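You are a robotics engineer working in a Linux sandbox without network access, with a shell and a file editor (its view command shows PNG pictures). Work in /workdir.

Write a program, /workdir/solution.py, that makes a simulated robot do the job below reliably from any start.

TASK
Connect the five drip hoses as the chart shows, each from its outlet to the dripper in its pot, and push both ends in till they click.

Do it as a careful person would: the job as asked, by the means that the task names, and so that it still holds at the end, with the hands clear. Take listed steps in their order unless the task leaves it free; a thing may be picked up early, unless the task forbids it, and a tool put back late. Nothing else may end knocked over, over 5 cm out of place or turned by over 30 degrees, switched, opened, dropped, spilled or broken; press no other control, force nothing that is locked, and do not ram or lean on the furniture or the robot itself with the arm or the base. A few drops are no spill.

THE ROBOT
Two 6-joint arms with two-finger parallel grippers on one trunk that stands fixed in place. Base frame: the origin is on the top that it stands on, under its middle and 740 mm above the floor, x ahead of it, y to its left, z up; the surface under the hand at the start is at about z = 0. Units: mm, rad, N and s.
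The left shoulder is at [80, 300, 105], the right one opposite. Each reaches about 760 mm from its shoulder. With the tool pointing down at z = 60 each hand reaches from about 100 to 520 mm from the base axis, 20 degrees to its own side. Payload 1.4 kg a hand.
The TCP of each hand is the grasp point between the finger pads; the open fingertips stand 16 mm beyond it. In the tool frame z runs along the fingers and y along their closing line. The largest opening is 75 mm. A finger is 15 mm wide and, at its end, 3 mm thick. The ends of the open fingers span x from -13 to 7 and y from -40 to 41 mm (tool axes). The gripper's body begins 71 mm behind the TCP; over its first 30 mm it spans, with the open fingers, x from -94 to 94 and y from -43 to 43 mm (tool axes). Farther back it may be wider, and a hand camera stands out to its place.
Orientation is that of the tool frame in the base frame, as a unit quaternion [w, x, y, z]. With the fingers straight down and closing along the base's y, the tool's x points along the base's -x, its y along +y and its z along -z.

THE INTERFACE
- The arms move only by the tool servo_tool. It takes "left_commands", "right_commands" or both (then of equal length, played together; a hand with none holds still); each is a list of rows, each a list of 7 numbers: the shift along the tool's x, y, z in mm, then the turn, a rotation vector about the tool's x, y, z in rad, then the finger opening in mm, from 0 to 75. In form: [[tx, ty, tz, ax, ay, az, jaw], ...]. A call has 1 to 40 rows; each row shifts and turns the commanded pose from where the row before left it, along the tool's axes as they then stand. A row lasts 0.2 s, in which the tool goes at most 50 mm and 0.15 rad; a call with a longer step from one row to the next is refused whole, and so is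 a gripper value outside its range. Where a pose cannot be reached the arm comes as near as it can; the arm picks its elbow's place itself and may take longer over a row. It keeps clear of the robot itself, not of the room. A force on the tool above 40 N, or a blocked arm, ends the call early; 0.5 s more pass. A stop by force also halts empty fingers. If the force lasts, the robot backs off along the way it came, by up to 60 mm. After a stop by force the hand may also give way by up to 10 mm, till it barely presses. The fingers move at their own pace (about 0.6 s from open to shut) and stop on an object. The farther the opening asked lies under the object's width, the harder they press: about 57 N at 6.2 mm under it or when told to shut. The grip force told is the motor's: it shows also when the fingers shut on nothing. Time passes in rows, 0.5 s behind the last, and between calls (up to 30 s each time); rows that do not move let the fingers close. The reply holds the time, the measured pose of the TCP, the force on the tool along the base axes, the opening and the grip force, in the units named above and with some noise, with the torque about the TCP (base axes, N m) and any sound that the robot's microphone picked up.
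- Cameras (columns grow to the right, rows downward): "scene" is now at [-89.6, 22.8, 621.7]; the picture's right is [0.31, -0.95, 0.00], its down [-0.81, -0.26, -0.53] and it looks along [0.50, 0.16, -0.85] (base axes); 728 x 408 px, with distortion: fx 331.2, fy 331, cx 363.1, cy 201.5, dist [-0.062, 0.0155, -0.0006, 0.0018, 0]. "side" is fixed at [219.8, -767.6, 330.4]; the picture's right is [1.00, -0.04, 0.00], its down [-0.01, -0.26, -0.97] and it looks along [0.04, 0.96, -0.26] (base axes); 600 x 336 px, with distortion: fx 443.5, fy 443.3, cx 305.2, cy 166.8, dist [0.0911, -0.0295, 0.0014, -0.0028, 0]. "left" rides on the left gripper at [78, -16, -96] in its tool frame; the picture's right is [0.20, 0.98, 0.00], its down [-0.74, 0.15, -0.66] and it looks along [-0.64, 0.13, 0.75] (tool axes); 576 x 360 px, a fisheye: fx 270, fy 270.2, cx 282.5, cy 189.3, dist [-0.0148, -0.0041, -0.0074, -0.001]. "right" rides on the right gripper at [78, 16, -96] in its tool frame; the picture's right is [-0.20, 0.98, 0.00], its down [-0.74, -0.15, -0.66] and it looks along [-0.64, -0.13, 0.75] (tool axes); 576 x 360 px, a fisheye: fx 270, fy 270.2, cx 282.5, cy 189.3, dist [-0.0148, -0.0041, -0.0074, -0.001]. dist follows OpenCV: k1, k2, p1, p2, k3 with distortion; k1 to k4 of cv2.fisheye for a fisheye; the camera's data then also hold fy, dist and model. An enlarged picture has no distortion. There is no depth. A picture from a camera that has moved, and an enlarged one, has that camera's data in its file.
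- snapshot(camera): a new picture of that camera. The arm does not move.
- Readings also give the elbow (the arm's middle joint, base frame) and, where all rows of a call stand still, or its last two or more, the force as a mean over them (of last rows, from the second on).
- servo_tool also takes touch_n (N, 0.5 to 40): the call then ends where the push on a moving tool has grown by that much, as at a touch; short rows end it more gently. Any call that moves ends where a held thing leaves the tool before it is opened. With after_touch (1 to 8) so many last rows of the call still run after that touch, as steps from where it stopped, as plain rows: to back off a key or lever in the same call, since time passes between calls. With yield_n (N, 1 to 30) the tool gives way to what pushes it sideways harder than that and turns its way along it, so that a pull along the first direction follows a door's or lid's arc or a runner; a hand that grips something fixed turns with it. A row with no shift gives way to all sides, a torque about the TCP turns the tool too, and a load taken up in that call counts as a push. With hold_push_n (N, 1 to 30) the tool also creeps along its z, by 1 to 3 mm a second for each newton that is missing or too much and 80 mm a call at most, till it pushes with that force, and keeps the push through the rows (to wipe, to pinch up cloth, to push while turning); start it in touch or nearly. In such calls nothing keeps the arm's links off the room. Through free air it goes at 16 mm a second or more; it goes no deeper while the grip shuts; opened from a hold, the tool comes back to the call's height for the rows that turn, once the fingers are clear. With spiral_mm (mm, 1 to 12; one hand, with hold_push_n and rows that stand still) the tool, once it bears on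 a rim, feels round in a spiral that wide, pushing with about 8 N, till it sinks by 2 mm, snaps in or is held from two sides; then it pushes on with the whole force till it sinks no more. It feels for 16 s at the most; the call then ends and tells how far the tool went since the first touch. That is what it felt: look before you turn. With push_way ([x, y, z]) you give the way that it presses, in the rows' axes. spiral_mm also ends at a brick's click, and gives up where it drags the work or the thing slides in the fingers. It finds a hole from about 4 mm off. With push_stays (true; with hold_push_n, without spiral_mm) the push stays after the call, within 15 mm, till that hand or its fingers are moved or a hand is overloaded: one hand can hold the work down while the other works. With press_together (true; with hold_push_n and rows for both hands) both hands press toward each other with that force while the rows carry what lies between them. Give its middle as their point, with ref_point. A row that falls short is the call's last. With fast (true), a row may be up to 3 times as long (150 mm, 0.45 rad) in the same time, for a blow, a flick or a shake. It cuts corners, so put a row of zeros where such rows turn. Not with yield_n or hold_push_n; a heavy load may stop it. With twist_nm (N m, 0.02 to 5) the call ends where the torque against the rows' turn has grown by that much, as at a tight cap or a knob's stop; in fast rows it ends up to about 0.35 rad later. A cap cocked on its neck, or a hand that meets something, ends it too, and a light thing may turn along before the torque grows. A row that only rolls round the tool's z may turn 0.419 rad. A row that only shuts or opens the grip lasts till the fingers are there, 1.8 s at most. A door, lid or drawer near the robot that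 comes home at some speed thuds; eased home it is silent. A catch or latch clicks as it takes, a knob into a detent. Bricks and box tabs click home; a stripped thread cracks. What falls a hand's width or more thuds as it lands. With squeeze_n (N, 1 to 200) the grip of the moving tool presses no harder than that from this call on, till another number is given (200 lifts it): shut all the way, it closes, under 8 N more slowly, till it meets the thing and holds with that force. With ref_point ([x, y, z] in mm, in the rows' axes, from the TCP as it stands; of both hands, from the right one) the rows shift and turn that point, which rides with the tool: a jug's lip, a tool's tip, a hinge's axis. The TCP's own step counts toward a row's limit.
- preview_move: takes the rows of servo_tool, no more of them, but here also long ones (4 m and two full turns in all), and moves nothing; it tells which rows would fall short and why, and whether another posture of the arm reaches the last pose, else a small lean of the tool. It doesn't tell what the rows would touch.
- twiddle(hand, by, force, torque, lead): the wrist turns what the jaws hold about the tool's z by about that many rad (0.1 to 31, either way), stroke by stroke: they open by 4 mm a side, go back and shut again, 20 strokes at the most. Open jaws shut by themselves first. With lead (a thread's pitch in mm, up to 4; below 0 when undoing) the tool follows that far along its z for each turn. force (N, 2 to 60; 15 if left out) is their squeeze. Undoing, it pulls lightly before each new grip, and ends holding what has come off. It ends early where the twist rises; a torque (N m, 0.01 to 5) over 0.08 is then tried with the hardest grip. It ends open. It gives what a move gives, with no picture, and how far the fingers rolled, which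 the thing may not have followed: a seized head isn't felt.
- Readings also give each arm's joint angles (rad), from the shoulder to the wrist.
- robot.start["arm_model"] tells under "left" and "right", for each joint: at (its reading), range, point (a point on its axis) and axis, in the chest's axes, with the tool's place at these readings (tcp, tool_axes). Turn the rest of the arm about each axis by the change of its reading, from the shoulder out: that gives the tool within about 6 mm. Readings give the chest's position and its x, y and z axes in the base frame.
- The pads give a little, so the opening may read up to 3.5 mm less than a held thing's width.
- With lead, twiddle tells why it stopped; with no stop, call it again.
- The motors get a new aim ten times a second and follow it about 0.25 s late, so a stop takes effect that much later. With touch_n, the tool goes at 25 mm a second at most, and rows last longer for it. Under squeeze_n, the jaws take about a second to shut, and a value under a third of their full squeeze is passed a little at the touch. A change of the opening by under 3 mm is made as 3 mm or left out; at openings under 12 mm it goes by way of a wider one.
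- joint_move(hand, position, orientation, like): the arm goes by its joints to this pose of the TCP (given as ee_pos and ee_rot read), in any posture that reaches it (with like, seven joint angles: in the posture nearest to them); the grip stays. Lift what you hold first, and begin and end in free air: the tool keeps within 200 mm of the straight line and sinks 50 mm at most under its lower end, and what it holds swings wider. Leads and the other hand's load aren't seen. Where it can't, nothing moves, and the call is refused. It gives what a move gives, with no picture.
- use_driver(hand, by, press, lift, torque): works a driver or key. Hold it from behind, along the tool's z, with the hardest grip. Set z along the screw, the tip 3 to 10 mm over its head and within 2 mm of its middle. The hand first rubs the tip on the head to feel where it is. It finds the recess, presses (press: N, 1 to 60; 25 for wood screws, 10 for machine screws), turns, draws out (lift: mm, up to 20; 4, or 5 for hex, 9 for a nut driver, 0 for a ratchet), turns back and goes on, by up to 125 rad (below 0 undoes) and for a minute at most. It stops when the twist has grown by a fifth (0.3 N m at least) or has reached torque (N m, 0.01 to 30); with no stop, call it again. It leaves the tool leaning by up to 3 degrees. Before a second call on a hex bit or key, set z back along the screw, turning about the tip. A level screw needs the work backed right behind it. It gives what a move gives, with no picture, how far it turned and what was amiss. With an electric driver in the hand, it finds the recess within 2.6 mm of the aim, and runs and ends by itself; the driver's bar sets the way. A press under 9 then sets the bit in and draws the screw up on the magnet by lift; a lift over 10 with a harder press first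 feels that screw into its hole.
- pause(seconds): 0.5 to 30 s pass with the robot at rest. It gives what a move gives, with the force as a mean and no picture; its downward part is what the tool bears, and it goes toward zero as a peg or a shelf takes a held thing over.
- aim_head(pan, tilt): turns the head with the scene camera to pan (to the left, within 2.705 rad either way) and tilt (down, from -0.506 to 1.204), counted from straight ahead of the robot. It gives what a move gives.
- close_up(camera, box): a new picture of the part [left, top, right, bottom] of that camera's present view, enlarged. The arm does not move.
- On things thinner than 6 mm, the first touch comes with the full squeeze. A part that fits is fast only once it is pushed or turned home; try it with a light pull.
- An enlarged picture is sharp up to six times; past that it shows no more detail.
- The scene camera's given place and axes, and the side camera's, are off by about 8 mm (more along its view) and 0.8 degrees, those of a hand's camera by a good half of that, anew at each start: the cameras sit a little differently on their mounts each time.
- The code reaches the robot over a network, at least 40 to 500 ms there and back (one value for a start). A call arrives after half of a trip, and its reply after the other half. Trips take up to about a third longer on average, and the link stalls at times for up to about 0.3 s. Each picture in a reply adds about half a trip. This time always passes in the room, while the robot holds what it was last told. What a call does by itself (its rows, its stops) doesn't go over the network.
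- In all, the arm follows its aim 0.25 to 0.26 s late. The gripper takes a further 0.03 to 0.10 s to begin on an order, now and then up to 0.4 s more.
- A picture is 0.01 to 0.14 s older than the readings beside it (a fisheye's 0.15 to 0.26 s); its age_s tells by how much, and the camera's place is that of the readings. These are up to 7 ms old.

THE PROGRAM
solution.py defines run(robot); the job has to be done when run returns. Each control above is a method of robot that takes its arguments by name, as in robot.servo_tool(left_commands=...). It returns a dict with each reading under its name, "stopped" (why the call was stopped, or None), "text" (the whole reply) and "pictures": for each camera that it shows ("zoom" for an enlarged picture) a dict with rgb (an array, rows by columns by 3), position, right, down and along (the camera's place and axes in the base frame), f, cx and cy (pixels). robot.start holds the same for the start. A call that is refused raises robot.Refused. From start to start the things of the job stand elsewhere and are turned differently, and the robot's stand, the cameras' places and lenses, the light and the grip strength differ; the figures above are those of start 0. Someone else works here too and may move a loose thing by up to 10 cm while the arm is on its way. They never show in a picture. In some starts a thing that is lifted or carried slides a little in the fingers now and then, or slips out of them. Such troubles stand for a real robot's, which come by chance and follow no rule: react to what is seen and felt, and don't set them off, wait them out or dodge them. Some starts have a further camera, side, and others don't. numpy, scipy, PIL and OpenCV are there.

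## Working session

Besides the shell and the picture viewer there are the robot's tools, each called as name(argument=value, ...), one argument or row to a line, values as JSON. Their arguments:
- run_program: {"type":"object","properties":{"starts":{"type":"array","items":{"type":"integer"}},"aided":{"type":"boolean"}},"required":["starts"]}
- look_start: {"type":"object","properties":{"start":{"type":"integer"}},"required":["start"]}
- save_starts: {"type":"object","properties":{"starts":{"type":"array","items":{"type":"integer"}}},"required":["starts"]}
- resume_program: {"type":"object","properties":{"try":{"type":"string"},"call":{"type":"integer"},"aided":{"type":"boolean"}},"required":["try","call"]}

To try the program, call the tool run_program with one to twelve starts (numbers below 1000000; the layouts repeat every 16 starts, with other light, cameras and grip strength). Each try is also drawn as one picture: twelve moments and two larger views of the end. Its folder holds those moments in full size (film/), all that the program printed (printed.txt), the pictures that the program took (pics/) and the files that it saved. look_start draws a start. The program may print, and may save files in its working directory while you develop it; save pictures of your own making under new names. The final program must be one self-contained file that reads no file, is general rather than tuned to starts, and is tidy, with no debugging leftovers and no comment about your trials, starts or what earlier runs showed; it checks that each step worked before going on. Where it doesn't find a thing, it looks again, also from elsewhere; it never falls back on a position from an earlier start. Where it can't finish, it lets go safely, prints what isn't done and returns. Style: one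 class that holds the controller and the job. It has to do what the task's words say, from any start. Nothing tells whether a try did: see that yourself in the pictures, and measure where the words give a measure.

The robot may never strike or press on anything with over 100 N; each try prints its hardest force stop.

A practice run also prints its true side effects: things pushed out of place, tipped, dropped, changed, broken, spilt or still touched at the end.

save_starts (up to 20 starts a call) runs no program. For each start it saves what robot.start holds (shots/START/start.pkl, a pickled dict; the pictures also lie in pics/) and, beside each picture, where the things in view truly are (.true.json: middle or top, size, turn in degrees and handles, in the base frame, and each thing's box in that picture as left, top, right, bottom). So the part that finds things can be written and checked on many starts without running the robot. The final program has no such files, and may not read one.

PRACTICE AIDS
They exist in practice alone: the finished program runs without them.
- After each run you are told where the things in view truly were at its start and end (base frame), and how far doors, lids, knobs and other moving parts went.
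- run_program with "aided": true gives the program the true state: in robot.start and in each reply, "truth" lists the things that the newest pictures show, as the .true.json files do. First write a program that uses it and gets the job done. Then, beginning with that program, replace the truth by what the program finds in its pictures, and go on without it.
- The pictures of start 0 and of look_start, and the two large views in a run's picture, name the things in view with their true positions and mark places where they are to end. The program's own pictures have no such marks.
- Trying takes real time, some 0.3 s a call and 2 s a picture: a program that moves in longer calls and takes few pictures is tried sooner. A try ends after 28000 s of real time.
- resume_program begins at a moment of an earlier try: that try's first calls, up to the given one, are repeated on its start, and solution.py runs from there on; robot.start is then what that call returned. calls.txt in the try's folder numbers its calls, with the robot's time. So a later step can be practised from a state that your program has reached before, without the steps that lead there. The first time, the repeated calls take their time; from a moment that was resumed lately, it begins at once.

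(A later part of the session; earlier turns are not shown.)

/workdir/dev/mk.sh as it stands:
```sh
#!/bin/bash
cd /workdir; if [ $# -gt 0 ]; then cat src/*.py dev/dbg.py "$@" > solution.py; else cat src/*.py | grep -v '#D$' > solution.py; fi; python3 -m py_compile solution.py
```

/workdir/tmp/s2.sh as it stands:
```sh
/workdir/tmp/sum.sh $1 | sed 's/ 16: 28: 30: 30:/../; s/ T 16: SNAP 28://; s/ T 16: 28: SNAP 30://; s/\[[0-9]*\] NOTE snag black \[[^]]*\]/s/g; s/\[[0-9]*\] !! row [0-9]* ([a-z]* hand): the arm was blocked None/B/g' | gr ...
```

View /workdir/runs/073_start482/film.png

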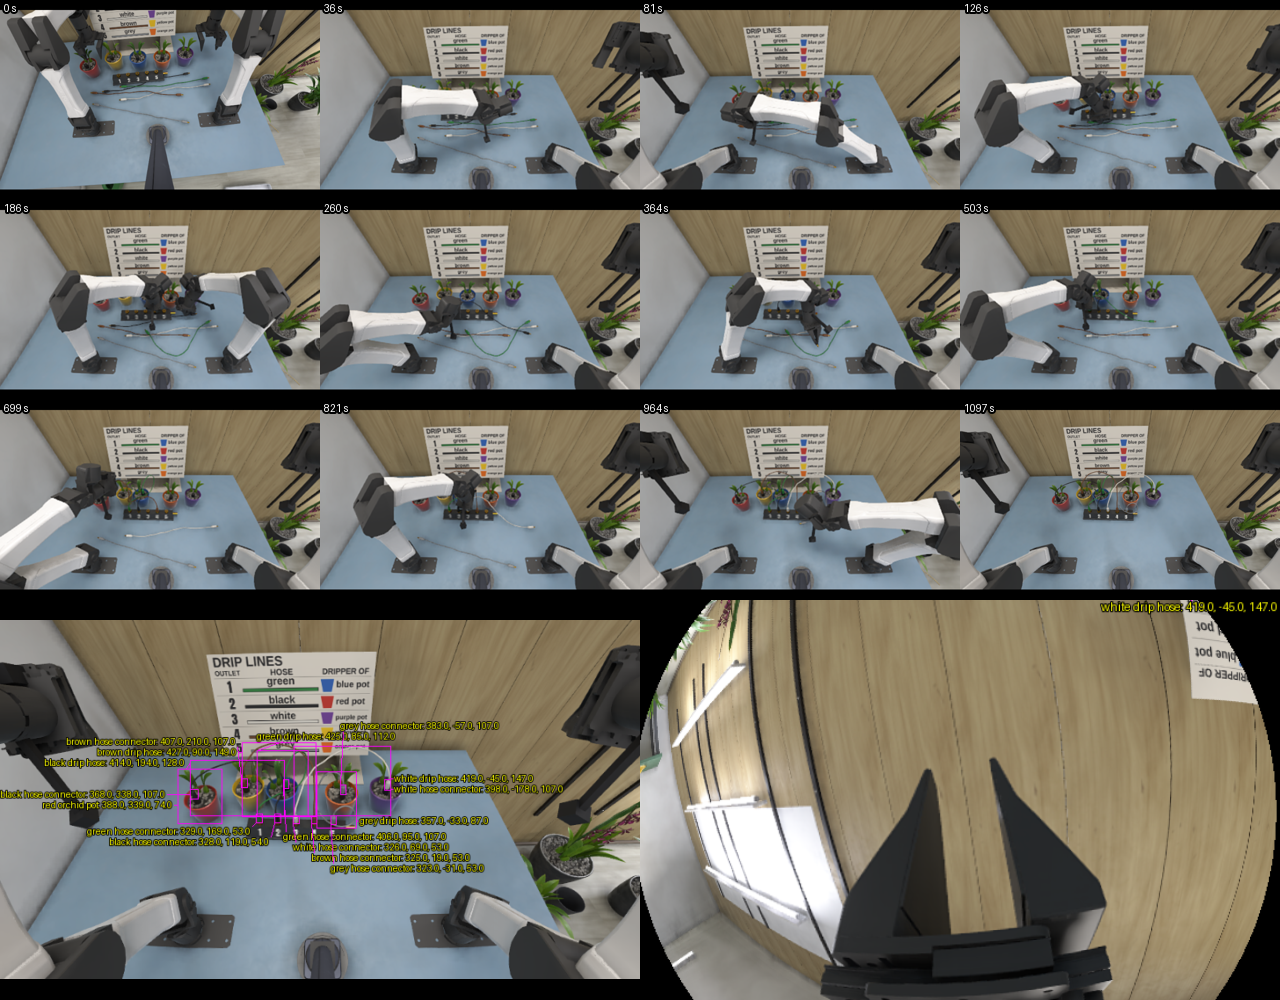

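```bash
cd /workdir; cp -r src src_073; grep -h "hold \|lifting\|set down\|drawn" runs/073_start450/log.txt runs/073_start466/log.txt runs/073_start482/log.txt | cut -c1-110 | head -40
```

```text
[91 167] hold outlet 4 off [ 0.1 -0.6  2. ] w 30.4 F [-1.4, 1.9, 3.7]
[103 184] lifting 6 off [-4.1 -0.4  3.6] w 18.3 F [-3.1, 5.1, -14.9]
[104 185] lifting 8 off [-4.3 -0.6  4.5] w 18.3 F [-0.7, 3.6, -14.9]
[105 186] lifting 10 off [-4.9 -0.9  5.7] w 18.3 F [-1.8, 4.9, -16.3]
[106 187] lifting 12 off [-4.5 -1.1  6.7] w 18.3 F [2.5, -2.7, -16.4]
[107 188] lifting 14 off [-4.2 -1.3  7.7] w 18.3 F [-0.8, 2.5, -18.7]
[108 189] lifting 16 off [-2.  -2.6 10.2] w 18.3 F [1.8, -3.4, -18.3]
[109 190] lifting 18 off [ 0.4 -5.9 14.9] w 18.3 F [-0.6, 0.2, -19.7]
[116 200] drawn off [ 1.9 -7.3 16.5] w 18.3 F [1.5, 0.4, -18.1]
[118 202] set down off [-2.  -8.7 -0.8] w 18.3 F [-1.0, -1.4, -1.6]
[89 153] hold outlet 4 off [ 0.2 -0.   1.6] w 29.6 F [-0.8, 0.7, 2.4]
[100 168] lifting 6 off [-3.8 -0.   4.1] w 18.4 F [-3.1, 4.8, -17.1]
[101 169] lifting 8 off [-4.5 -0.6  4.8] w 18.4 F [-1.4, 2.5, -17.5]
[102 170] lifting 10 off [-4.7 -0.2  5.3] w 18.4 F [-1.7, 4.7, -17.0]
[103 171] lifting 12 off [-3.8 -0.4  5.7] w 18.4 F [-0.4, -0.3, -16.9]
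[104 172] lifting 14 off [-3.8 -0.8  6.9] w 18.4 F [1.4, 0.3, -16.2]
[105 172] lifting 16 off [-3.3 -1.3  8. ] w 18.4 F [0.0, 1.4, -18.4]
[106 173] lifting 18 off [-0.6 -4.2 11.4] w 18.4 F [0.7, 1.1, -18.3]
[107 174] lifting 20 off [ 4.  -9.1 18.5] w 18.4 F [-0.7, 2.0, -19.5]
[114 182] drawn off [  5.  -10.1  20.1] w 18.4 F [1.1, -0.1, -18.7]
[116 185] set down off [ -1.2 -12.6  -0.4] w 18.4 F [2.9, -3.6, -1.1]
[92 170] hold outlet 4 off [-0.5  0.2  1.1] w 29.5 F [-0.6, 1.4, 1.1]
[103 186] lifting 6 off [-4.  -0.6  3.9] w 18.4 F [-1.3, 2.4, -15.0]
[104 187] lifting 8 off [-3.9 -0.1  4.4] w 18.4 F [-2.4, 4.2, -16.7]
[105 188] lifting 10 off [-4.9 -0.4  5.5] w 18.4 F [-2.3, 3.4, -18.9]
[106 189] lifting 12 off [-4.7 -0.1  6.4] w 18.4 F [-1.3, 2.7, -18.8]
[107 189] lifting 14 off [-4.5 -1.   6.9] w 18.4 F [-1.1, 1.6, -17.4]
[108 190] lifting 16 off [-3.9 -1.8  8.1] w 18.4 F [0.9, -0.9, -18.4]
[109 191] lifting 18 off [-0.9 -4.3 12.8] w 18.4 F [-2.5, 3.8, -19.2]
[110 192] lifting 20 off [ 4.1 -8.4 20.6] w 18.4 F [2.6, -4.3, -15.9]
[117 201] drawn off [  4.6 -10.2  21.8] w 18.4 F [0.3, -0.1, -17.6]
[119 204] set down off [ -1.4 -11.6  -0.8] w 18.4 F [1.5, -4.4, -0.3]
```

run_program(
  starts=[448,451,455,456,457,458,459,460,461,462,469,498],
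)

```text
start 448: the program ran to its end; ended at 1100 s after 606 calls; force stops 0; side effects: none; picture: runs/074_start448/film.png
truly, at the start (base frame, mm): green drip hose middle [222.0, 130.0, 3.0]; green hose connector middle [216.0, 356.0, 6.0], turned -179.0 degrees; green hose connector middle [226.0, -96.0, 6.0], turned -172.0 degrees; black drip hose middle [290.0, 157.0, 3.0]; black hose connector middle [266.0, 382.0, 6.0], turned -175.0 degrees; black hose connector middle [313.0, -69.0, 6.0], turned -175.0 degrees; white drip hose middle [122.0, 111.0, 3.0]; white hose connector middle [154.0, 335.0, 6.0], turned 171.0 degrees; white hose connector middle [90.0, -114.0, 6.0], turned 172.0 degrees; brown drip hose middle [288.0, 37.0, 3.0]; brown hose connector middle [268.0, 263.0, 6.0], turned -175.0 degrees; brown hose connector middle [308.0, -188.0, 6.0], turned -175.0 degrees; grey drip hose middle [196.0, 32.0, 3.0]; grey hose connector middle [122.0, 246.0, 6.0], turned -89.0 degrees; grey hose connector middle [262.0, -184.0, 6.0], turned -164.0 degrees; red orchid pot middle [406.0, 342.0, 74.0], turned -89.0 degrees
truly, at the end (base frame, mm): green drip hose middle [474.0, 83.0, 110.0]; green hose connector middle [381.0, 179.0, 53.0], turned -10.0 degrees; green hose connector middle [455.0, 86.0, 107.0], turned 170.0 degrees; black drip hose middle [445.0, 236.0, 150.0]; black hose connector middle [385.0, 342.0, 107.0], turned -10.0 degrees; black hose connector middle [379.0, 129.0, 53.0], turned -124.0 degrees; white drip hose middle [428.0, -50.0, 166.0]; white hose connector middle [377.0, 79.0, 53.0], turned -11.0 degrees; white hose connector middle [395.0, -174.0, 107.0], turned -169.0 degrees; brown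 drip hose middle [471.0, 87.0, 152.0]; brown hose connector middle [446.0, 200.0, 107.0], turned -10.0 degrees; brown hose connector middle [375.0, 29.0, 53.0], turned -170.0 degrees; grey drip hose middle [463.0, -3.0, 160.0]; grey hose connector middle [446.0, -51.0, 107.0], turned 101.0 degrees; grey hose connector middle [372.0, -20.0, 53.0], turned 146.0 degrees; red orchid pot middle [405.0, 343.0, 74.0], turned -90.0 degrees

start 451: the program ran to its end; ended at 818 s after 497 calls; force stops 0; side effects: none; picture: runs/074_start451/film.png
truly, at the start (base frame, mm): green drip hose middle [276.0, -13.0, 3.0]; green hose connector middle [278.0, 213.0, 6.0], turned 179.0 degrees; green hose connector middle [273.0, -240.0, 6.0], turned -103.0 degrees; black drip hose middle [356.0, -48.0, 3.0]; black hose connector middle [352.0, 179.0, 6.0], turned -180.0 degrees; black hose connector middle [360.0, -274.0, 6.0], turned -180.0 degrees; white drip hose middle [264.0, -146.0, 3.0]; white hose connector middle [214.0, 75.0, 6.0], turned -166.0 degrees; white hose connector middle [316.0, -367.0, 6.0], turned -166.0 degrees; brown drip hose middle [300.0, -97.0, 4.0]; brown hose connector middle [318.0, 128.0, 6.0], turned 176.0 degrees; brown hose connector middle [281.0, -323.0, 6.0], turned -171.0 degrees; grey drip hose middle [217.0, -169.0, 3.0]; grey hose connector middle [177.0, 54.0, 6.0], turned -170.0 degrees; grey hose connector middle [257.0, -392.0, 6.0], turned -170.0 degrees; purple orchid pot middle [473.0, -339.0, 74.0], turned -101.0 degrees
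truly, at the end (base frame, mm): green drip hose middle [509.0, 8.0, 160.0]; green hose connector middle [418.0, 18.0, 53.0], turned -10.0 degrees; green hose connector middle [495.0, -76.0, 107.0], turned -170.0 degrees; black drip hose middle [493.0, 67.0, 154.0]; black hose connector middle [448.0, 191.0, 107.0], turned -10.0 degrees; black hose connector middle [422.0, -32.0, 53.0], turned -170.0 degrees; white drip hose middle [485.0, -229.0, 109.0]; white hose connector middle [455.0, -335.0, 107.0], turned 9.0 degrees; white hose connector middle [425.0, -82.0, 53.0], turned -171.0 degrees; brown drip hose middle [529.0, -25.0, 121.0]; brown hose connector middle [497.0, 51.0, 107.0], turned -11.0 degrees; brown hose connector middle [428.0, -132.0, 53.0], turned -170.0 degrees; grey drip hose middle [531.0, -234.0, 120.0]; grey hose connector middle [496.0, -199.0, 107.0], turned 10.0 degrees; grey hose connector middle [431.0, -182.0, 53.0], turned -171.0 degrees; purple orchid pot middle [474.0, -338.0, 74.0], turned -99.0 degrees
The green hose: something lies against it.

start 455: the program ran to its end; ended at 1111 s after 560 calls; force stops 0; side effects: none; picture: runs/074_start455/film.png
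truly, at the start (base frame, mm): green drip hose middle [323.0, -153.0, 4.0]; green hose connector middle [359.0, 69.0, 6.0], turned 172.0 degrees; green hose connector middle [296.0, -378.0, 6.0], turned 178.0 degrees; black drip hose middle [367.0, -79.0, 3.0]; black hose connector middle [371.0, 148.0, 6.0], turned 179.0 degrees; black hose connector middle [363.0, -305.0, 6.0], turned 178.0 degrees; white drip hose middle [187.0, -165.0, 3.0]; white hose connector middle [173.0, 61.0, 6.0], turned -177.0 degrees; white hose connector middle [201.0, -391.0, 6.0], turned -177.0 degrees; brown drip hose middle [331.0, -48.0, 3.0]; brown hose connector middle [331.0, 179.0, 6.0], turned 178.0 degrees; brown hose connector middle [328.0, -274.0, 6.0], turned 177.0 degrees; grey drip hose middle [206.0, -46.0, 3.0]; grey hose connector middle [190.0, 180.0, 6.0], turned -177.0 degrees; grey hose connector middle [221.0, -272.0, 6.0], turned -176.0 degrees; purple orchid pot middle [437.0, -327.0, 74.0], turned -82.0 degrees
truly, at the end (base frame, mm): green drip hose middle [483.0, 8.0, 71.0]; green hose connector middle [487.0, -83.0, 107.0], turned -80.0 degrees; green hose connector middle [420.0, 22.0, 53.0], turned -170.0 degrees; black drip hose middle [497.0, 91.0, 154.0]; black hose connector middle [465.0, 192.0, 107.0], turned 80.0 degrees; black hose connector middle [417.0, -28.0, 53.0], turned -170.0 degrees; white drip hose middle [465.0, -221.0, 133.0]; white hose connector middle [418.0, -329.0, 107.0], turned 10.0 degrees; white hose connector middle [414.0, -77.0, 53.0], turned -172.0 degrees; brown drip hose middle [521.0, -69.0, 144.0]; brown hose connector middle [506.0, 41.0, 107.0], turned -10.0 degrees; brown hose connector middle [411.0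, -127.0, 53.0], turned -170.0 degrees; grey drip hose middle [511.0, -141.0, 120.0]; grey hose connector middle [491.0, -206.0, 107.0], turned 10.0 degrees; grey hose connector middle [407.0, -177.0, 54.0], turned -169.0 degrees; purple orchid pot middle [437.0, -326.0, 74.0], turned -81.0 degrees

start 456: the program ran to its end; ended at 822 s after 562 calls; force stops 0; side effects: none; picture: runs/074_start456/film.png
truly, at the start (base frame, mm): green drip hose middle [345.0, -47.0, 3.0]; green hose connector middle [291.0, 173.0, 6.0], turned -167.0 degrees; green hose connector middle [398.0, -267.0, 6.0], turned -169.0 degrees; black drip hose middle [364.0, 21.0, 3.0]; black hose connector middle [353.0, 247.0, 6.0], turned -178.0 degrees; black hose connector middle [374.0, -205.0, 6.0], turned -108.0 degrees; white drip hose middle [210.0, 103.0, 4.0]; white hose connector middle [201.0, 328.0, 6.0], turned -174.0 degrees; white hose connector middle [235.0, -120.0, 6.0], turned -166.0 degrees; brown drip hose middle [293.0, 97.0, 3.0]; brown hose connector middle [260.0, 321.0, 6.0], turned -171.0 degrees; brown hose connector middle [326.0, -128.0, 6.0], turned -171.0 degrees; grey drip hose middle [228.0, 5.0, 3.0]; grey hose connector middle [243.0, 229.0, 6.0], turned 178.0 degrees; grey hose connector middle [208.0, -219.0, 6.0], turned 180.0 degrees; red orchid pot middle [432.0, 291.0, 74.0], turned -85.0 degrees
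truly, at the end (base frame, mm): green drip hose middle [479.0, 115.0, 75.0]; green hose connector middle [495.0, 25.0, 109.0], turned -111.0 degrees; green hose connector middle [413.0, 122.0, 53.0], turned -159.0 degrees; black drip hose middle [477.0, 193.0, 145.0]; black hose connector middle [413.0, 287.0, 107.0], turned -55.0 degrees; black hose connector middle [416.0, 72.0, 53.0], turned -80.0 degrees; white drip hose middle [508.0, -106.0, 128.0]; white hose connector middle [420.0, 22.0, 53.0], turned -10.0 degrees; white hose connector middle [476.0, -239.0, 107.0], turned -170.0 degrees; brown drip hose middle [530.0, 69.0, 123.0]; brown hose connector middle [507.0, 140.0, 107.0], turned -10.0 degrees; brown hose connector middle [424.0, -28.0, 53.0], turned -170.0 degrees; grey drip hose middle [497.0, -161.0, 119.0]; grey hose connector middle [427.0, -77.0, 53.0], turned -11.0 degrees; grey hose connector middle [494.0, -121.0, 107.0], turned -170.0 degrees; red orchid pot middle [434.0, 289.0, 74.0], turned -86.0 degrees

start 457: the program ran to its end; ended at 998 s after 576 calls; force stops 0; side effects: none; picture: runs/074_start457/film.png
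truly, at the start (base frame, mm): green drip hose middle [296.0, -134.0, 3.0]; green hose connector middle [243.0, 86.0, 6.0], turned -155.0 degrees; green hose connector middle [331.0, -358.0, 6.0], turned -172.0 degrees; black drip hose middle [352.0, 59.0, 3.0]; black hose connector middle [365.0, 285.0, 6.0], turned 176.0 degrees; black hose connector middle [338.0, -167.0, 6.0], turned 174.0 degrees; white drip hose middle [192.0, -99.0, 3.0]; white hose connector middle [139.0, 121.0, 6.0], turned -167.0 degrees; white hose connector middle [245.0, -320.0, 6.0], turned -167.0 degrees; brown drip hose middle [319.0, -45.0, 5.0]; brown hose connector middle [303.0, 175.0, 6.0], turned 180.0 degrees; brown hose connector middle [295.0, -261.0, 6.0], turned -176.0 degrees; grey drip hose middle [259.0, 39.0, 3.0]; grey hose connector middle [293.0, 263.0, 6.0], turned 173.0 degrees; grey hose connector middle [226.0, -185.0, 6.0], turned 171.0 degrees; purple orchid pot middle [468.0, -283.0, 74.0], turned -102.0 degrees
truly, at the end (base frame, mm): green drip hose middle [508.0, 60.0, 164.0]; green hose connector middle [416.0, 84.0, 53.0], turned 10.0 degrees; green hose connector middle [493.0, -23.0, 107.0], turned -170.0 degrees; black drip hose middle [493.0, 133.0, 159.0]; black hose connector middle [458.0, 254.0, 108.0], turned -11.0 degrees; black hose connector middle [417.0, 34.0, 53.0], turned -170.0 degrees; white drip hose middle [488.0, -148.0, 149.0]; white hose connector middle [419.0, -16.0, 53.0], turned -11.0 degrees; white hose connector middle [448.0, -279.0, 107.0], turned -170.0 degrees; brown drip hose middle [525.0, 4.0, 148.0]; brown hose connector middle [503.0, 112.0, 108.0], turned -11.0 degrees; brown hose connector middle [420.0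, -66.0, 53.0], turned -171.0 degrees; grey drip hose middle [509.0, -186.0, 113.0]; grey hose connector middle [422.0, -116.0, 53.0], turned -21.0 degrees; grey hose connector middle [487.0, -154.0, 108.0], turned -170.0 degrees; purple orchid pot middle [468.0, -283.0, 74.0], turned -102.0 degrees

start 458: the program ran to its end; ended at 967 s after 555 calls; force stops 0; side effects: none; picture: runs/074_start458/film.png
truly, at the start (base frame, mm): green drip hose middle [225.0, -73.0, 4.0]; green hose connector middle [233.0, 153.0, 6.0], turned 176.0 degrees; green hose connector middle [196.0, -296.0, 6.0], turned 177.0 degrees; black drip hose middle [263.0, 34.0, 3.0]; black hose connector middle [250.0, 260.0, 6.0], turned -177.0 degrees; black hose connector middle [275.0, -192.0, 6.0], turned -177.0 degrees; white drip hose middle [124.0, 115.0, 3.0]; white hose connector middle [149.0, 340.0, 6.0], turned 173.0 degrees; white hose connector middle [98.0, -110.0, 6.0], turned 173.0 degrees; brown drip hose middle [194.0, 53.0, 4.0]; brown hose connector middle [194.0, 280.0, 6.0], turned -179.0 degrees; brown hose connector middle [193.0, -173.0, 6.0], turned -168.0 degrees; grey drip hose middle [199.0, -104.0, 3.0]; grey hose connector middle [143.0, 115.0, 6.0], turned -164.0 degrees; grey hose connector middle [254.0, -324.0, 6.0], turned -165.0 degrees; red orchid pot middle [333.0, 309.0, 74.0], turned -73.0 degrees
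truly, at the end (base frame, mm): green drip hose middle [414.0, 99.0, 168.0]; green hose connector middle [322.0, 133.0, 53.0], turned -10.0 degrees; green hose connector middle [396.0, 25.0, 107.0], turned 145.0 degrees; black drip hose middle [378.0, 188.0, 157.0]; black hose connector middle [314.0, 303.0, 107.0], turned -40.0 degrees; black hose connector middle [324.0, 83.0, 54.0], turned -170.0 degrees; white drip hose middle [397.0, -99.0, 141.0]; white hose connector middle [325.0, 34.0, 53.0], turned -11.0 degrees; white hose connector middle [352.0, -231.0, 107.0], turned 180.0 degrees; brown drip hose middle [429.0, 77.0, 114.0]; brown hose connector middle [396.0, 140.0, 108.0], turned -10.0 degrees; brown hose connector middle [327.0, -16.0, 54.0], turned -170.0 degrees; grey drip hose middle [391.0, -156.0, 122.0]; grey hose connector middle [401.0, -102.0, 107.0], turned -41.0 degrees; grey hose connector middle [329.0, -67.0, 53.0], turned -170.0 degrees; red orchid pot middle [333.0, 309.0, 74.0], turned -73.0 degrees

start 459: the program ran to its end; ended at 926 s after 601 calls; force stops 0; side effects: none; picture: runs/074_start459/film.png
truly, at the start (base frame, mm): green drip hose middle [255.0, 148.0, 3.0]; green hose connector middle [283.0, 372.0, 6.0], turned 174.0 degrees; green hose connector middle [223.0, -76.0, 6.0], turned 170.0 degrees; black drip hose middle [361.0, 148.0, 3.0]; black hose connector middle [382.0, 374.0, 6.0], turned 172.0 degrees; black hose connector middle [343.0, -78.0, 6.0], turned 173.0 degrees; white drip hose middle [225.0, -1.0, 5.0]; white hose connector middle [215.0, 215.0, 6.0], turned -173.0 degrees; white hose connector middle [262.0, -216.0, 6.0], turned 179.0 degrees; brown drip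 hose middle [332.0, -27.0, 3.0]; brown hose connector middle [334.0, 199.0, 6.0], turned 179.0 degrees; brown hose connector middle [330.0, -254.0, 6.0], turned 179.0 degrees; grey drip hose middle [279.0, 25.0, 3.0]; grey hose connector middle [257.0, 250.0, 6.0], turned -98.0 degrees; grey hose connector middle [300.0, -201.0, 6.0], turned -174.0 degrees; red orchid pot middle [475.0, 329.0, 74.0], turned -97.0 degrees
truly, at the end (base frame, mm): green drip hose middle [447.0, 76.0, 92.0]; green hose connector middle [418.0, 175.0, 53.0], turned -10.0 degrees; green hose connector middle [493.0, 86.0, 107.0], turned 169.0 degrees; black drip hose middle [475.0, 266.0, 110.0]; black hose connector middle [455.0, 331.0, 107.0], turned -9.0 degrees; black hose connector middle [418.0, 125.0, 54.0], turned 169.0 degrees; white drip hose middle [508.0, -45.0, 138.0]; white hose connector middle [418.0, 75.0, 53.0], turned -10.0 degrees; white hose connector middle [478.0, -180.0, 107.0], turned -171.0 degrees; brown drip hose middle [508.0, 142.0, 108.0]; brown hose connector middle [418.0, 25.0, 53.0], turned -11.0 degrees; brown hose connector middle [482.0, 207.0, 108.0], turned 170.0 degrees; grey drip hose middle [486.0, -104.0, 150.0]; grey hose connector middle [509.0, -51.0, 107.0], turned -25.0 degrees; grey hose connector middle [418.0, -25.0, 53.0], turned -170.0 degrees; red orchid pot middle [475.0, 329.0, 74.0], turned -97.0 degrees
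The grey hose: it did not click into the orange pot.

start 460: the program ran to its end; ended at 1003 s after 560 calls; force stops 0; side effects: none; picture: runs/074_start460/film.png
truly, at the start (base frame, mm): green drip hose middle [231.0, 28.0, 3.0]; green hose connector middle [178.0, 240.0, 6.0], turned -141.0 degrees; green hose connector middle [230.0, -197.0, 6.0], turned 176.0 degrees; black drip hose middle [317.0, 57.0, 3.0]; black hose connector middle [302.0, 283.0, 6.0], turned -177.0 degrees; black hose connector middle [332.0, -169.0, 6.0], turned -177.0 degrees; white drip hose middle [174.0, -31.0, 3.0]; white hose connector middle [174.0, 195.0, 6.0], turned -177.0 degrees; white hose connector middle [176.0, -258.0, 6.0], turned 179.0 degrees; brown drip hose middle [264.0, 96.0, 3.0]; brown hose connector middle [248.0, 322.0, 6.0], turned -178.0 degrees; brown hose connector middle [280.0, -130.0, 6.0], turned -179.0 degrees; grey drip hose middle [171.0, 152.0, 3.0]; grey hose connector middle [203.0, -72.0, 6.0], turned -174.0 degrees; yellow orchid pot middle [478.0, 192.0, 74.0], turned -87.0 degrees; red orchid pot middle [391.0, 324.0, 74.0], turned -110.0 degrees
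truly, at the end (base frame, mm): green drip hose middle [420.0, 73.0, 110.0]; green hose connector middle [372.0, 173.0, 53.0], turned -10.0 degrees; green hose connector middle [446.0, 67.0, 107.0], turned 170.0 degrees; black drip hose middle [393.0, 268.0, 115.0]; black hose connector middle [373.0, 123.0, 54.0], turned -10.0 degrees; black hose connector middle [373.0, 331.0, 107.0], turned 169.0 degrees; white drip hose middle [460.0, -58.0, 117.0]; white hose connector middle [374.0, 73.0, 53.0], turned -11.0 degrees; white hose connector middle [448.0, -170.0, 107.0], turned -170.0 degrees; brown drip hose middle [485.0, 118.0, 124.0]; brown hose connector middle [458.0, 192.0, 107.0], turned -10.0 degrees; brown hose connector middle [375.0, 23.0, 53.0], turned -170.0 degrees; grey drip hose middle [456.0, -96.0, 117.0]; grey hose connector middle [376.0, -27.0, 53.0], turned -10.0 degrees; grey hose connector middle [442.0, -49.0, 107.0], turned -170.0 degrees; red orchid pot middle [393.0, 324.0, 74.0], turned -110.0 degrees

start 461: the program ran to its end; ended at 842 s after 542 calls; force stops 1, the hardest at 40 N; side effects: none; picture: runs/074_start461/film.png
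truly, at the start (base frame, mm): green drip hose middle [206.0, -104.0, 3.0]; green hose connector middle [174.0, 120.0, 6.0], turned -168.0 degrees; green hose connector middle [242.0, -327.0, 6.0], turned -169.0 degrees; black drip hose middle [302.0, 18.0, 3.0]; black hose connector middle [306.0, 245.0, 6.0], turned 178.0 degrees; black hose connector middle [299.0, -208.0, 6.0], turned 178.0 degrees; white drip hose middle [155.0, -162.0, 3.0]; white hose connector middle [108.0, 59.0, 6.0], turned -169.0 degrees; white hose connector middle [201.0, -384.0, 6.0], turned -169.0 degrees; brown drip hose middle [242.0, 21.0, 3.0]; brown hose connector middle [243.0, 246.0, 6.0], turned 173.0 degrees; brown hose connector middle [285.0, -198.0, 6.0], turned -163.0 degrees; grey drip hose middle [205.0, -41.0, 4.0]; grey hose connector middle [214.0, 185.0, 6.0], turned -178.0 degrees; grey hose connector middle [203.0, -266.0, 6.0], turned -171.0 degrees; purple orchid pot middle [407.0, -272.0, 74.0], turned -95.0 degrees
truly, at the end (base frame, mm): green drip hose middle [477.0, 32.0, 145.0]; green hose connector middle [368.0, 83.0, 53.0], turned -11.0 degrees; green hose connector middle [446.0, -26.0, 107.0], turned -170.0 degrees; black drip hose middle [453.0, 137.0, 131.0]; black hose connector middle [370.0, 33.0, 53.0], turned -11.0 degrees; black hose connector middle [397.0, 225.0, 107.0], turned 170.0 degrees; white drip hose middle [437.0, -138.0, 150.0]; white hose connector middle [388.0, -270.0, 107.0], turned 9.0 degrees; white hose connector middle [372.0, -17.0, 53.0], turned -171.0 degrees; brown drip hose middle [471.0, -11.0, 161.0]; brown hose connector middle [454.0, 88.0, 107.0], turned -20.0 degrees; brown hose connector middle [374.0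, -67.0, 53.0], turned -169.0 degrees; grey drip hose middle [486.0, -92.0, 118.0]; grey hose connector middle [376.0, -117.0, 53.0], turned -11.0 degrees; grey hose connector middle [454.0, -143.0, 107.0], turned -170.0 degrees; red orchid pot middle [414.0, 234.0, 74.0], turned -63.0 degrees

start 462: the program ran to its end; ended at 827 s after 500 calls; force stops 0; side effects: none; picture: runs/074_start462/film.png
truly, at the start (base frame, mm): green drip hose middle [244.0, 72.0, 5.0]; green hose connector middle [231.0, 294.0, 6.0], turned -173.0 degrees; green hose connector middle [270.0, -149.0, 6.0], turned -175.0 degrees; black drip hose middle [371.0, -48.0, 3.0]; black hose connector middle [334.0, 176.0, 6.0], turned -171.0 degrees; black hose connector middle [409.0, -271.0, 6.0], turned -171.0 degrees; white drip hose middle [253.0, -54.0, 3.0]; white hose connector middle [258.0, 171.0, 6.0], turned -175.0 degrees; white hose connector middle [249.0, -279.0, 6.0], turned -178.0 degrees; brown drip hose middle [310.0, 78.0, 3.0]; brown hose connector middle [288.0, 303.0, 6.0], turned -175.0 degrees; brown hose connector middle [331.0, -148.0, 6.0], turned -175.0 degrees; grey drip hose middle [225.0, 16.0, 3.0]; grey hose connector middle [221.0, 243.0, 6.0], turned -179.0 degrees; grey hose connector middle [230.0, -210.0, 6.0], turned -179.0 degrees; red orchid pot middle [453.0, 278.0, 74.0], turned -101.0 degrees
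truly, at the end (base frame, mm): green drip hose middle [535.0, 89.0, 132.0]; green hose connector middle [429.0, 124.0, 53.0], turned -11.0 degrees; green hose connector middle [491.0, 21.0, 107.0], turned -160.0 degrees; black drip hose middle [435.0, 134.0, 84.0]; black hose connector middle [434.0, 281.0, 107.0], turned 169.0 degrees; black hose connector middle [429.0, 74.0, 53.0], turned -170.0 degrees; white drip hose middle [521.0, -107.0, 119.0]; white hose connector middle [429.0, 24.0, 53.0], turned -10.0 degrees; white hose connector middle [501.0, -236.0, 107.0], turned -171.0 degrees; brown drip hose middle [519.0, 71.0, 149.0]; brown hose connector middle [488.0, 139.0, 109.0], turned -10.0 degrees; brown hose connector middle [429.0, -26.0, 53.0], turned -169.0 degrees; grey drip hose middle [510.0, -142.0, 112.0]; grey hose connector middle [429.0, -76.0, 53.0], turned -11.0 degrees; grey hose connector middle [507.0, -96.0, 107.0], turned -170.0 degrees; red orchid pot middle [454.0, 277.0, 74.0], turned -101.0 degrees

start 469: the program ran to its end; ended at 968 s after 580 calls; force stops 0; side effects: none; picture: runs/074_start469/film.png
truly, at the start (base frame, mm): green drip hose middle [331.0, -76.0, 3.0]; green hose connector middle [293.0, 147.0, 6.0], turned -89.0 degrees; green hose connector middle [369.0, -299.0, 6.0], turned -169.0 degrees; black drip hose middle [343.0, 46.0, 3.0]; black hose connector middle [352.0, 272.0, 6.0], turned 179.0 degrees; black hose connector middle [333.0, -180.0, 6.0], turned -168.0 degrees; white drip hose middle [172.0, -40.0, 3.0]; white hose connector middle [146.0, 185.0, 6.0], turned -174.0 degrees; white hose connector middle [198.0, -265.0, 6.0], turned -174.0 degrees;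 brown drip hose middle [290.0, 28.0, 3.0]; brown hose connector middle [319.0, 253.0, 6.0], turned 172.0 degrees; brown hose connector middle [261.0, -196.0, 6.0], turned 172.0 degrees; grey drip hose middle [246.0, -145.0, 3.0]; grey hose connector middle [225.0, 80.0, 6.0], turned -175.0 degrees; grey hose connector middle [267.0, -371.0, 6.0], turned -176.0 degrees; purple orchid pot middle [459.0, -275.0, 74.0], turned -100.0 degrees
truly, at the end (base frame, mm): green drip hose middle [539.0, 18.0, 140.0]; green hose connector middle [434.0, 60.0, 54.0], turned -10.0 degrees; green hose connector middle [496.0, -25.0, 107.0], turned 127.0 degrees; black drip hose middle [509.0, 128.0, 127.0]; black hose connector middle [450.0, 221.0, 107.0], turned 35.0 degrees; black hose connector middle [434.0, 10.0, 53.0], turned -168.0 degrees; white drip hose middle [487.0, -183.0, 114.0]; white hose connector middle [434.0, -40.0, 53.0], turned -11.0 degrees; white hose connector middle [440.0, -271.0, 107.0], turned -169.0 degrees; brown drip hose middle [523.0, 16.0, 147.0]; brown hose connector middle [500.0, 90.0, 107.0], turned -10.0 degrees; brown hose connector middle [433.0, -90.0, 53.0], turned -169.0 degrees; grey drip hose middle [513.0, -85.0, 127.0]; grey hose connector middle [496.0, -150.0, 107.0], turned 11.0 degrees; grey hose connector middle [433.0, -140.0, 53.0], turned -170.0 degrees; purple orchid pot middle [460.0, -274.0, 74.0], turned -100.0 degrees

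start 498: the program ran to its end; ended at 1038 s after 694 calls; force stops 0; side effects: none; picture: runs/074_start498/film.png
truly, at the start (base frame, mm): green drip hose middle [273.0, -61.0, 3.0]; green hose connector middle [276.0, 165.0, 6.0], turned -173.0 degrees; green hose connector middle [289.0, -287.0, 6.0], turned -174.0 degrees; black drip hose middle [292.0, 36.0, 3.0]; black hose connector middle [256.0, 257.0, 6.0], turned -177.0 degrees; black hose connector middle [328.0, -186.0, 6.0], turned -172.0 degrees; white drip hose middle [229.0, -59.0, 3.0]; white hose connector middle [200.0, 164.0, 6.0], turned -174.0 degrees; white hose connector middle [248.0, -283.0, 6.0], turned -172.0 degrees; brown drip hose middle [232.0, 95.0, 4.0]; brown hose connector middle [252.0, 320.0, 6.0], turned 174.0 degrees; brown hose connector middle [201.0, -128.0, 6.0], turned 177.0 degrees; grey drip hose middle [120.0, 84.0, 3.0]; grey hose connector middle [183.0, 301.0, 6.0], turned 163.0 degrees; grey hose connector middle [57.0, -134.0, 6.0], turned 163.0 degrees; red orchid pot middle [387.0, 339.0, 74.0], turned -90.0 degrees
truly, at the end (base frame, mm): green drip hose middle [434.0, 145.0, 135.0]; green hose connector middle [330.0, 169.0, 53.0], turned 1.0 degrees; green hose connector middle [393.0, 74.0, 107.0], turned 169.0 degrees; black drip hose middle [390.0, 227.0, 85.0]; black hose connector middle [368.0, 338.0, 107.0], turned -11.0 degrees; black hose connector middle [329.0, 119.0, 53.0], turned 145.0 degrees; white drip hose middle [393.0, -70.0, 135.0]; white hose connector middle [328.0, 69.0, 53.0], turned -11.0 degrees; white hose connector middle [397.0, -178.0, 107.0], turned -172.0 degrees; brown drip hose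 middle [427.0, 125.0, 124.0]; brown hose connector middle [406.0, 208.0, 107.0], turned -9.0 degrees; brown hose connector middle [326.0, 19.0, 53.0], turned -170.0 degrees; grey drip hose middle [423.0, -80.0, 120.0]; grey hose connector middle [325.0, -31.0, 53.0], turned -11.0 degrees; grey hose connector middle [383.0, -57.0, 107.0], turned -169.0 degrees; red orchid pot middle [388.0, 339.0, 74.0], turned -90.0 degrees
```

```bash
cd /workdir; tmp/s2.sh 074 | grep -E "##|FAIL|!!|NOTE (pinch|stray|resync)|35: 35: 35|42|48:" | sed 's/\[[0-9]*\] NOTE low [0-9.]* \[[^]]*\]/low/g' | cut -c1-210 | grep -v "MOVE.*| *\(low\)* *$"; n=$(grep -n "FAIL" runs/074_start459/log.txt | head -1 | cut -d: -f1); sed -n "$((n-14)),$((n+1))p" runs/074_start459/log.txt | cut -c1-120; grep -c snap runs/074_*/log.txt | cut -d: -f2 | tr '\n' ' '
```

```text
## 074_start448
[330] brown L yellow [265 265] -10 | low w-4.4
## 074_start451
[248] green R blue [ 275 -232] 10 | [250] FAIL The green hose something lies against it
## 074_start455
[234] brown R o4 [ 321 -272] 10 | low w-2.9 T.. SNAP 32:
## 074_start456
[311] black R MOVE [376 -90] 5 [220 -50] -34 | low low
## 074_start457
[287] grey L o5 [265 164] -20 | w-4.2 T.. [318] !! row 8 (left hand): the arm was blocked snap 32: [322] NOTE stray [ 0.1 0.1 -0.1 0. 0.1 0. ] 14.141852145000506
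## 074_start458
## 074_start459
[418] grey L orange [203 152] -20 | w-4.2 T.. [450] !! row 8 (left hand): the arm was blocked (hand on something outside) None 32: [451] !! row 10 (left hand): the arm was blocked (hand on something outside) No
[542] green L blue [199 -22] -10 | w-0.4 w-5.5 
## 074_start460
## 074_start461
[264] white R purple [113 37] 10 | w0.3 w-0.4 w-5.2 T 16: [317] !! row 4 (right hand): the force on the tool passed its limit at 40 N (the readings are from after the stop) s 28:
[492] brown L yellow [243 242] -20 | w-3.5 T.. SNAP 32: 
## 074_start462
## 074_start469
## 074_start498
[415] green L o1 [257 36] 0 | low w-3.4 T.. 32: 33: SNAP 34:
[451 706] !! servo_tool stopped in row 10 (left hand): the arm was blocked (hand on something outside); the commanded po
[451 708] push 33 0 0  off [-0.4 -2.8 -8.7] w 10.9 F [-3.1, 1.3, 0.0]
[451 708] push 34 -2.5 0  off [-0.4 -2.8 -8.7] w 10.9 F [-3.1, 1.3, 0.0]
[451 708] push 35 0 3  off [-0.4 -2.8 -8.7] w 10.9 F [-3.1, 1.3, 0.0]
[452 708] !! servo_tool stopped in row 11 (left hand): the arm was blocked (hand on something outside); the commanded po
[452 711] push 35 3.5 3  off [-0.7 -5.2 -9.6] w 10.9 F [-4.3, 4.5, -1.0]
[453 711] !! servo_tool stopped in row 11 (left hand): the arm was blocked (hand on something outside); the commanded po
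[453 714] push 35 7 3  off [-0.2 -8.  -9. ] w 10.9 F [-1.9, 3.1, 1.1]
[454 714] !! servo_tool stopped in row 12 (left hand): the arm was blocked (hand on something outside); the commanded po
[454 717] push 35 9.5 0  off [-2.7 -6.9 -7.4] w 10.9 F [-2.1, 2.6, 3.0]
[455 717] !! servo_tool stopped in row 13 (left hand): the arm was blocked (hand on something outside); the commanded po
[455 720] push 35 6 -3  off [ 4.8 -9.7 -7.8] w 10.9 F [0.0, -0.9, 1.9]
[456 720] !! servo_tool stopped in row 13 (left hand): the arm was blocked (hand on something outside); the commanded po
[456 723] push 35 2.5 -3  off [ 11.3 -14.7  -7.3] w 10.9 F [0.9, -1.4, 5.3]
[456 723] FAIL The grey hose it did not click into the orange pot
[460 732] NOTE stray [ 0.2  0.1 -0.2  0.1  0.2  0. ] 17.913559169182108
10 10 10 10 10 10 10 10 10 10 10 10 
```

```bash
cd /workdir; dev/mk.sh; wc -l solution.py; awk 'length>110{print FILENAME": "FNR": "length}' solution.py; grep -n -i -E "#D|self\.say|self\.note|self\.tag|dump|strays|open\(|pickle|truth|start [0-9]|run [0-9]|trial|TODO|debug" solution.py; grep -n "^class \|^def run\|^import\|^from" solution.py; python3 - <<'E'
import ast,re,collections
s=open('/workdir/solution.py').read(); t=ast.parse(s)
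words=collections.Counter(re.findall(r'\w+',s))
for n in ast.walk(t):
    if isinstance(n,ast.FunctionDef) and words[n.name]<2: print('unused def',n.name)
for n in t.body:
    if isinstance(n,ast.Assign):
        for x in ast.walk(n.targets[0]):
            if isinstance(x,ast.Name) and words[x.id]<2: print('unused const',x.id)
for f in ast.walk(t):
    if isinstance(f,ast.FunctionDef):
        st={x.id for x in ast.walk(f) if isinstance(x,ast.Name) and isinstance(x.ctx,ast.Store)}|{a.arg for a in f.args.args}
        ld={x.id for x in ast.walk(f) if isinstance(x,ast.Name) and isinstance(x.ctx,ast.Load)}
        u=st-ld-{'_','self'}
        if u: print('unused in',f.name,u)
defs={n.name for n in ast.walk(t) if isinstance(n,ast.FunctionDef)}
attrs={x.attr for x in ast.walk(t) if isinstance(x,ast.Attribute) and isinstance(x.value,ast.Name) and x.value.id=='self'}
stored={x.attr for x in ast.walk(t) if isinstance(x,ast.Attribute) and isinstance(x.ctx,ast.Store)}
print('undefined self.',attrs-defs-stored)
E
grep -n "#" solution.py | cut -c1-140
```

```text
1888 solution.py
8:import contextlib
9:import itertools
10:from types import SimpleNamespace as Bag
12:import cv2
13:import numpy as np
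14:from scipy.optimize import least_squares
15:from scipy.sparse import diags
16:from scipy.sparse.csgraph import dijkstra
17:from scipy.spatial.transform import Rotation
743:class DripHoseJob:
1887:def run(robot):
unused def __init__
unused in blobs {'count'}
undefined self. set()
24:# The arms.
25:JOINTS = [0, 1, 3, 4, 5, 6]                              # the readings that belong to real joints
28:STIFFNESS = np.array([80.0, 80.0, 80.0, 10.0, 10.0, 10.0]) * 1000       # N mm per rad
29:FINGER_TIP = np.array([6.0, 1.5, 15.0])                  # the end as the camera sees it, when shut
30:FRICTION = np.array([5.0, 9.0, 9.0, 10.0, 8.0, 7.0]) / 1000             # a joint's lag in rad
147:# The things of the job.
150:              "brown": (0.55, 0.37, 0.28), "grey": (0.68, 0.69, 0.74)}         # as parts of white
152:DIGIT_PITCH, DIGIT_Z, DIGIT_AHEAD = 49.5, 18.0, 21.0     # on the slope before the outlets
271:        if bright > 100 and dark < 0.55 * bright and red < 1.6 * blue + 10:        # not a ring on brass
387:# Bounds on how a colour differs from the table's: in log red over blue, log green, log brightness.
394:THIN_BLACK = ((-0.25, 0.2), (-0.2, 0.16), (-9, -0.65))    # a thin black thing takes on the table's hue
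395:# A connector along its pin, from its middle: the hose's start, the body's two ends, the pin's tip.
398:SURE = 0.74                               # the score from which a connector or piece is beyond doubt
636:# Poses over the table that show the digits and icons: back from and beside the middle outlet,
637:# height, and the hand's heading and angle in degrees.
641:# Poses from which a hand camera searches its side of the table: x, y and the heading in degrees.
643:# The pushes that are tried in turn: the force, and the lean backward and sideways in degrees.
647:PARKED = np.array([-0.35, -0.55, 1.25, 1.35, np.pi / 2, 0.0])     # upright, out of the head's view
648:# The fingers' angles to a connector's pin: two to move it, one to set it in, and one to push it.
650:GRASP = np.array([0.5, 0.0, 13.5])        # a held connector's middle, in the tool's axes
651:JAW, WIDE_JAW = 24.0, 44.0                # the openings to go round a connector, and to look past it
652:NARROW_JAW = 15.5                         # the opening to get in between it and its neighbours
653:PINCH, FULL_SQUEEZE = 22.0, 200.0         # in N: the squeeze that holds a hose uncrushed, and no limit
654:HOVER = 42.0                              # how high over a thing the hand takes its last look
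655:TETHER = 310.0                            # how far from its plugged end a hose's free end may be laid
656:LEAST_LEEWAY = (2, -1, -4, -7, -10)       # the room a hand must have, for ever more daring tries
657:SIDE_ROOM = 500.0                         # the arms stay within this y
658:LOOP_Z = 240.0                            # how high a plugged hose may loop
659:LOOP_SPAN = 355.0                         # the longest way between its ends by a place that it may droop over
660:# How far a hand may be drawn toward the robot and up, on its way to or from a pose.
712:               ends=[], pieces=[], rank=0,             # what was last seen of it on the table
713:               snag=None, is_clear=False,              # where it runs under the manifold, if it may
714:               misses=[], laid=[],                     # where it was missed, and where it was laid
752:        self.catches = []                              # the places where an arm was held back
766:                  stay=None,                           # its shape while it stays to hold the manifold
767:                  is_astray=False,                     # whether a row fell short since the command was set
777:    # ------------------------------------------------------------------ moving
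883:            if self.manifold:                          # plugged hoses loop anywhere behind its front
887:            if arm.held:                               # the hose is neither hoisted nor pulled taut
956:        for _ in range(3):                             # a thing that rolls in the fingers stops the call
993:        bars = [(*truly(arm, q)[2][1:3], 43),                                     # the upper arm
994:                ((0, 0, 0), (-75, 0, 500), 50), ((22, 0, 0), (-40, 0, 107), 66)]  # the trunk
995:        for x, y, _ in (other.base for other in self.arms):                       # the arms' feet
1037:    # ------------------------------------------------------------------ looking
1073:    # ------------------------------------------------------------------ getting to know the scene
1308:    # ------------------------------------------------------------------ choosing the next step
1372:                    continue                           # the other end is easier to get out beforehand
1478:            elif beyond > 130 + 40 * daring:           # from afar, its other end would be pulled under
1480:            else:                                      # half along the hose, half toward the robot
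1515:    # ------------------------------------------------------------------ picking up and laying down
1550:            if is_piece:                               # away from crossings, where both hoses get pinched
1630:        step.hose.lifts += 0.5                         # a try that ends before the lift counts half
1658:    # ------------------------------------------------------------------ plugging in
1708:        arm.way_out = [25 * UP, 140 * UP - 30 * ahead, 140 * UP - 110 * ahead]     # clear of the plants
1762:            socket.taken = bool(step.thing)            # one that was just set in gets a second try
1776:                break                                  # it has slipped, or the socket is dragged along
1821:    # ------------------------------------------------------------------ the job
```

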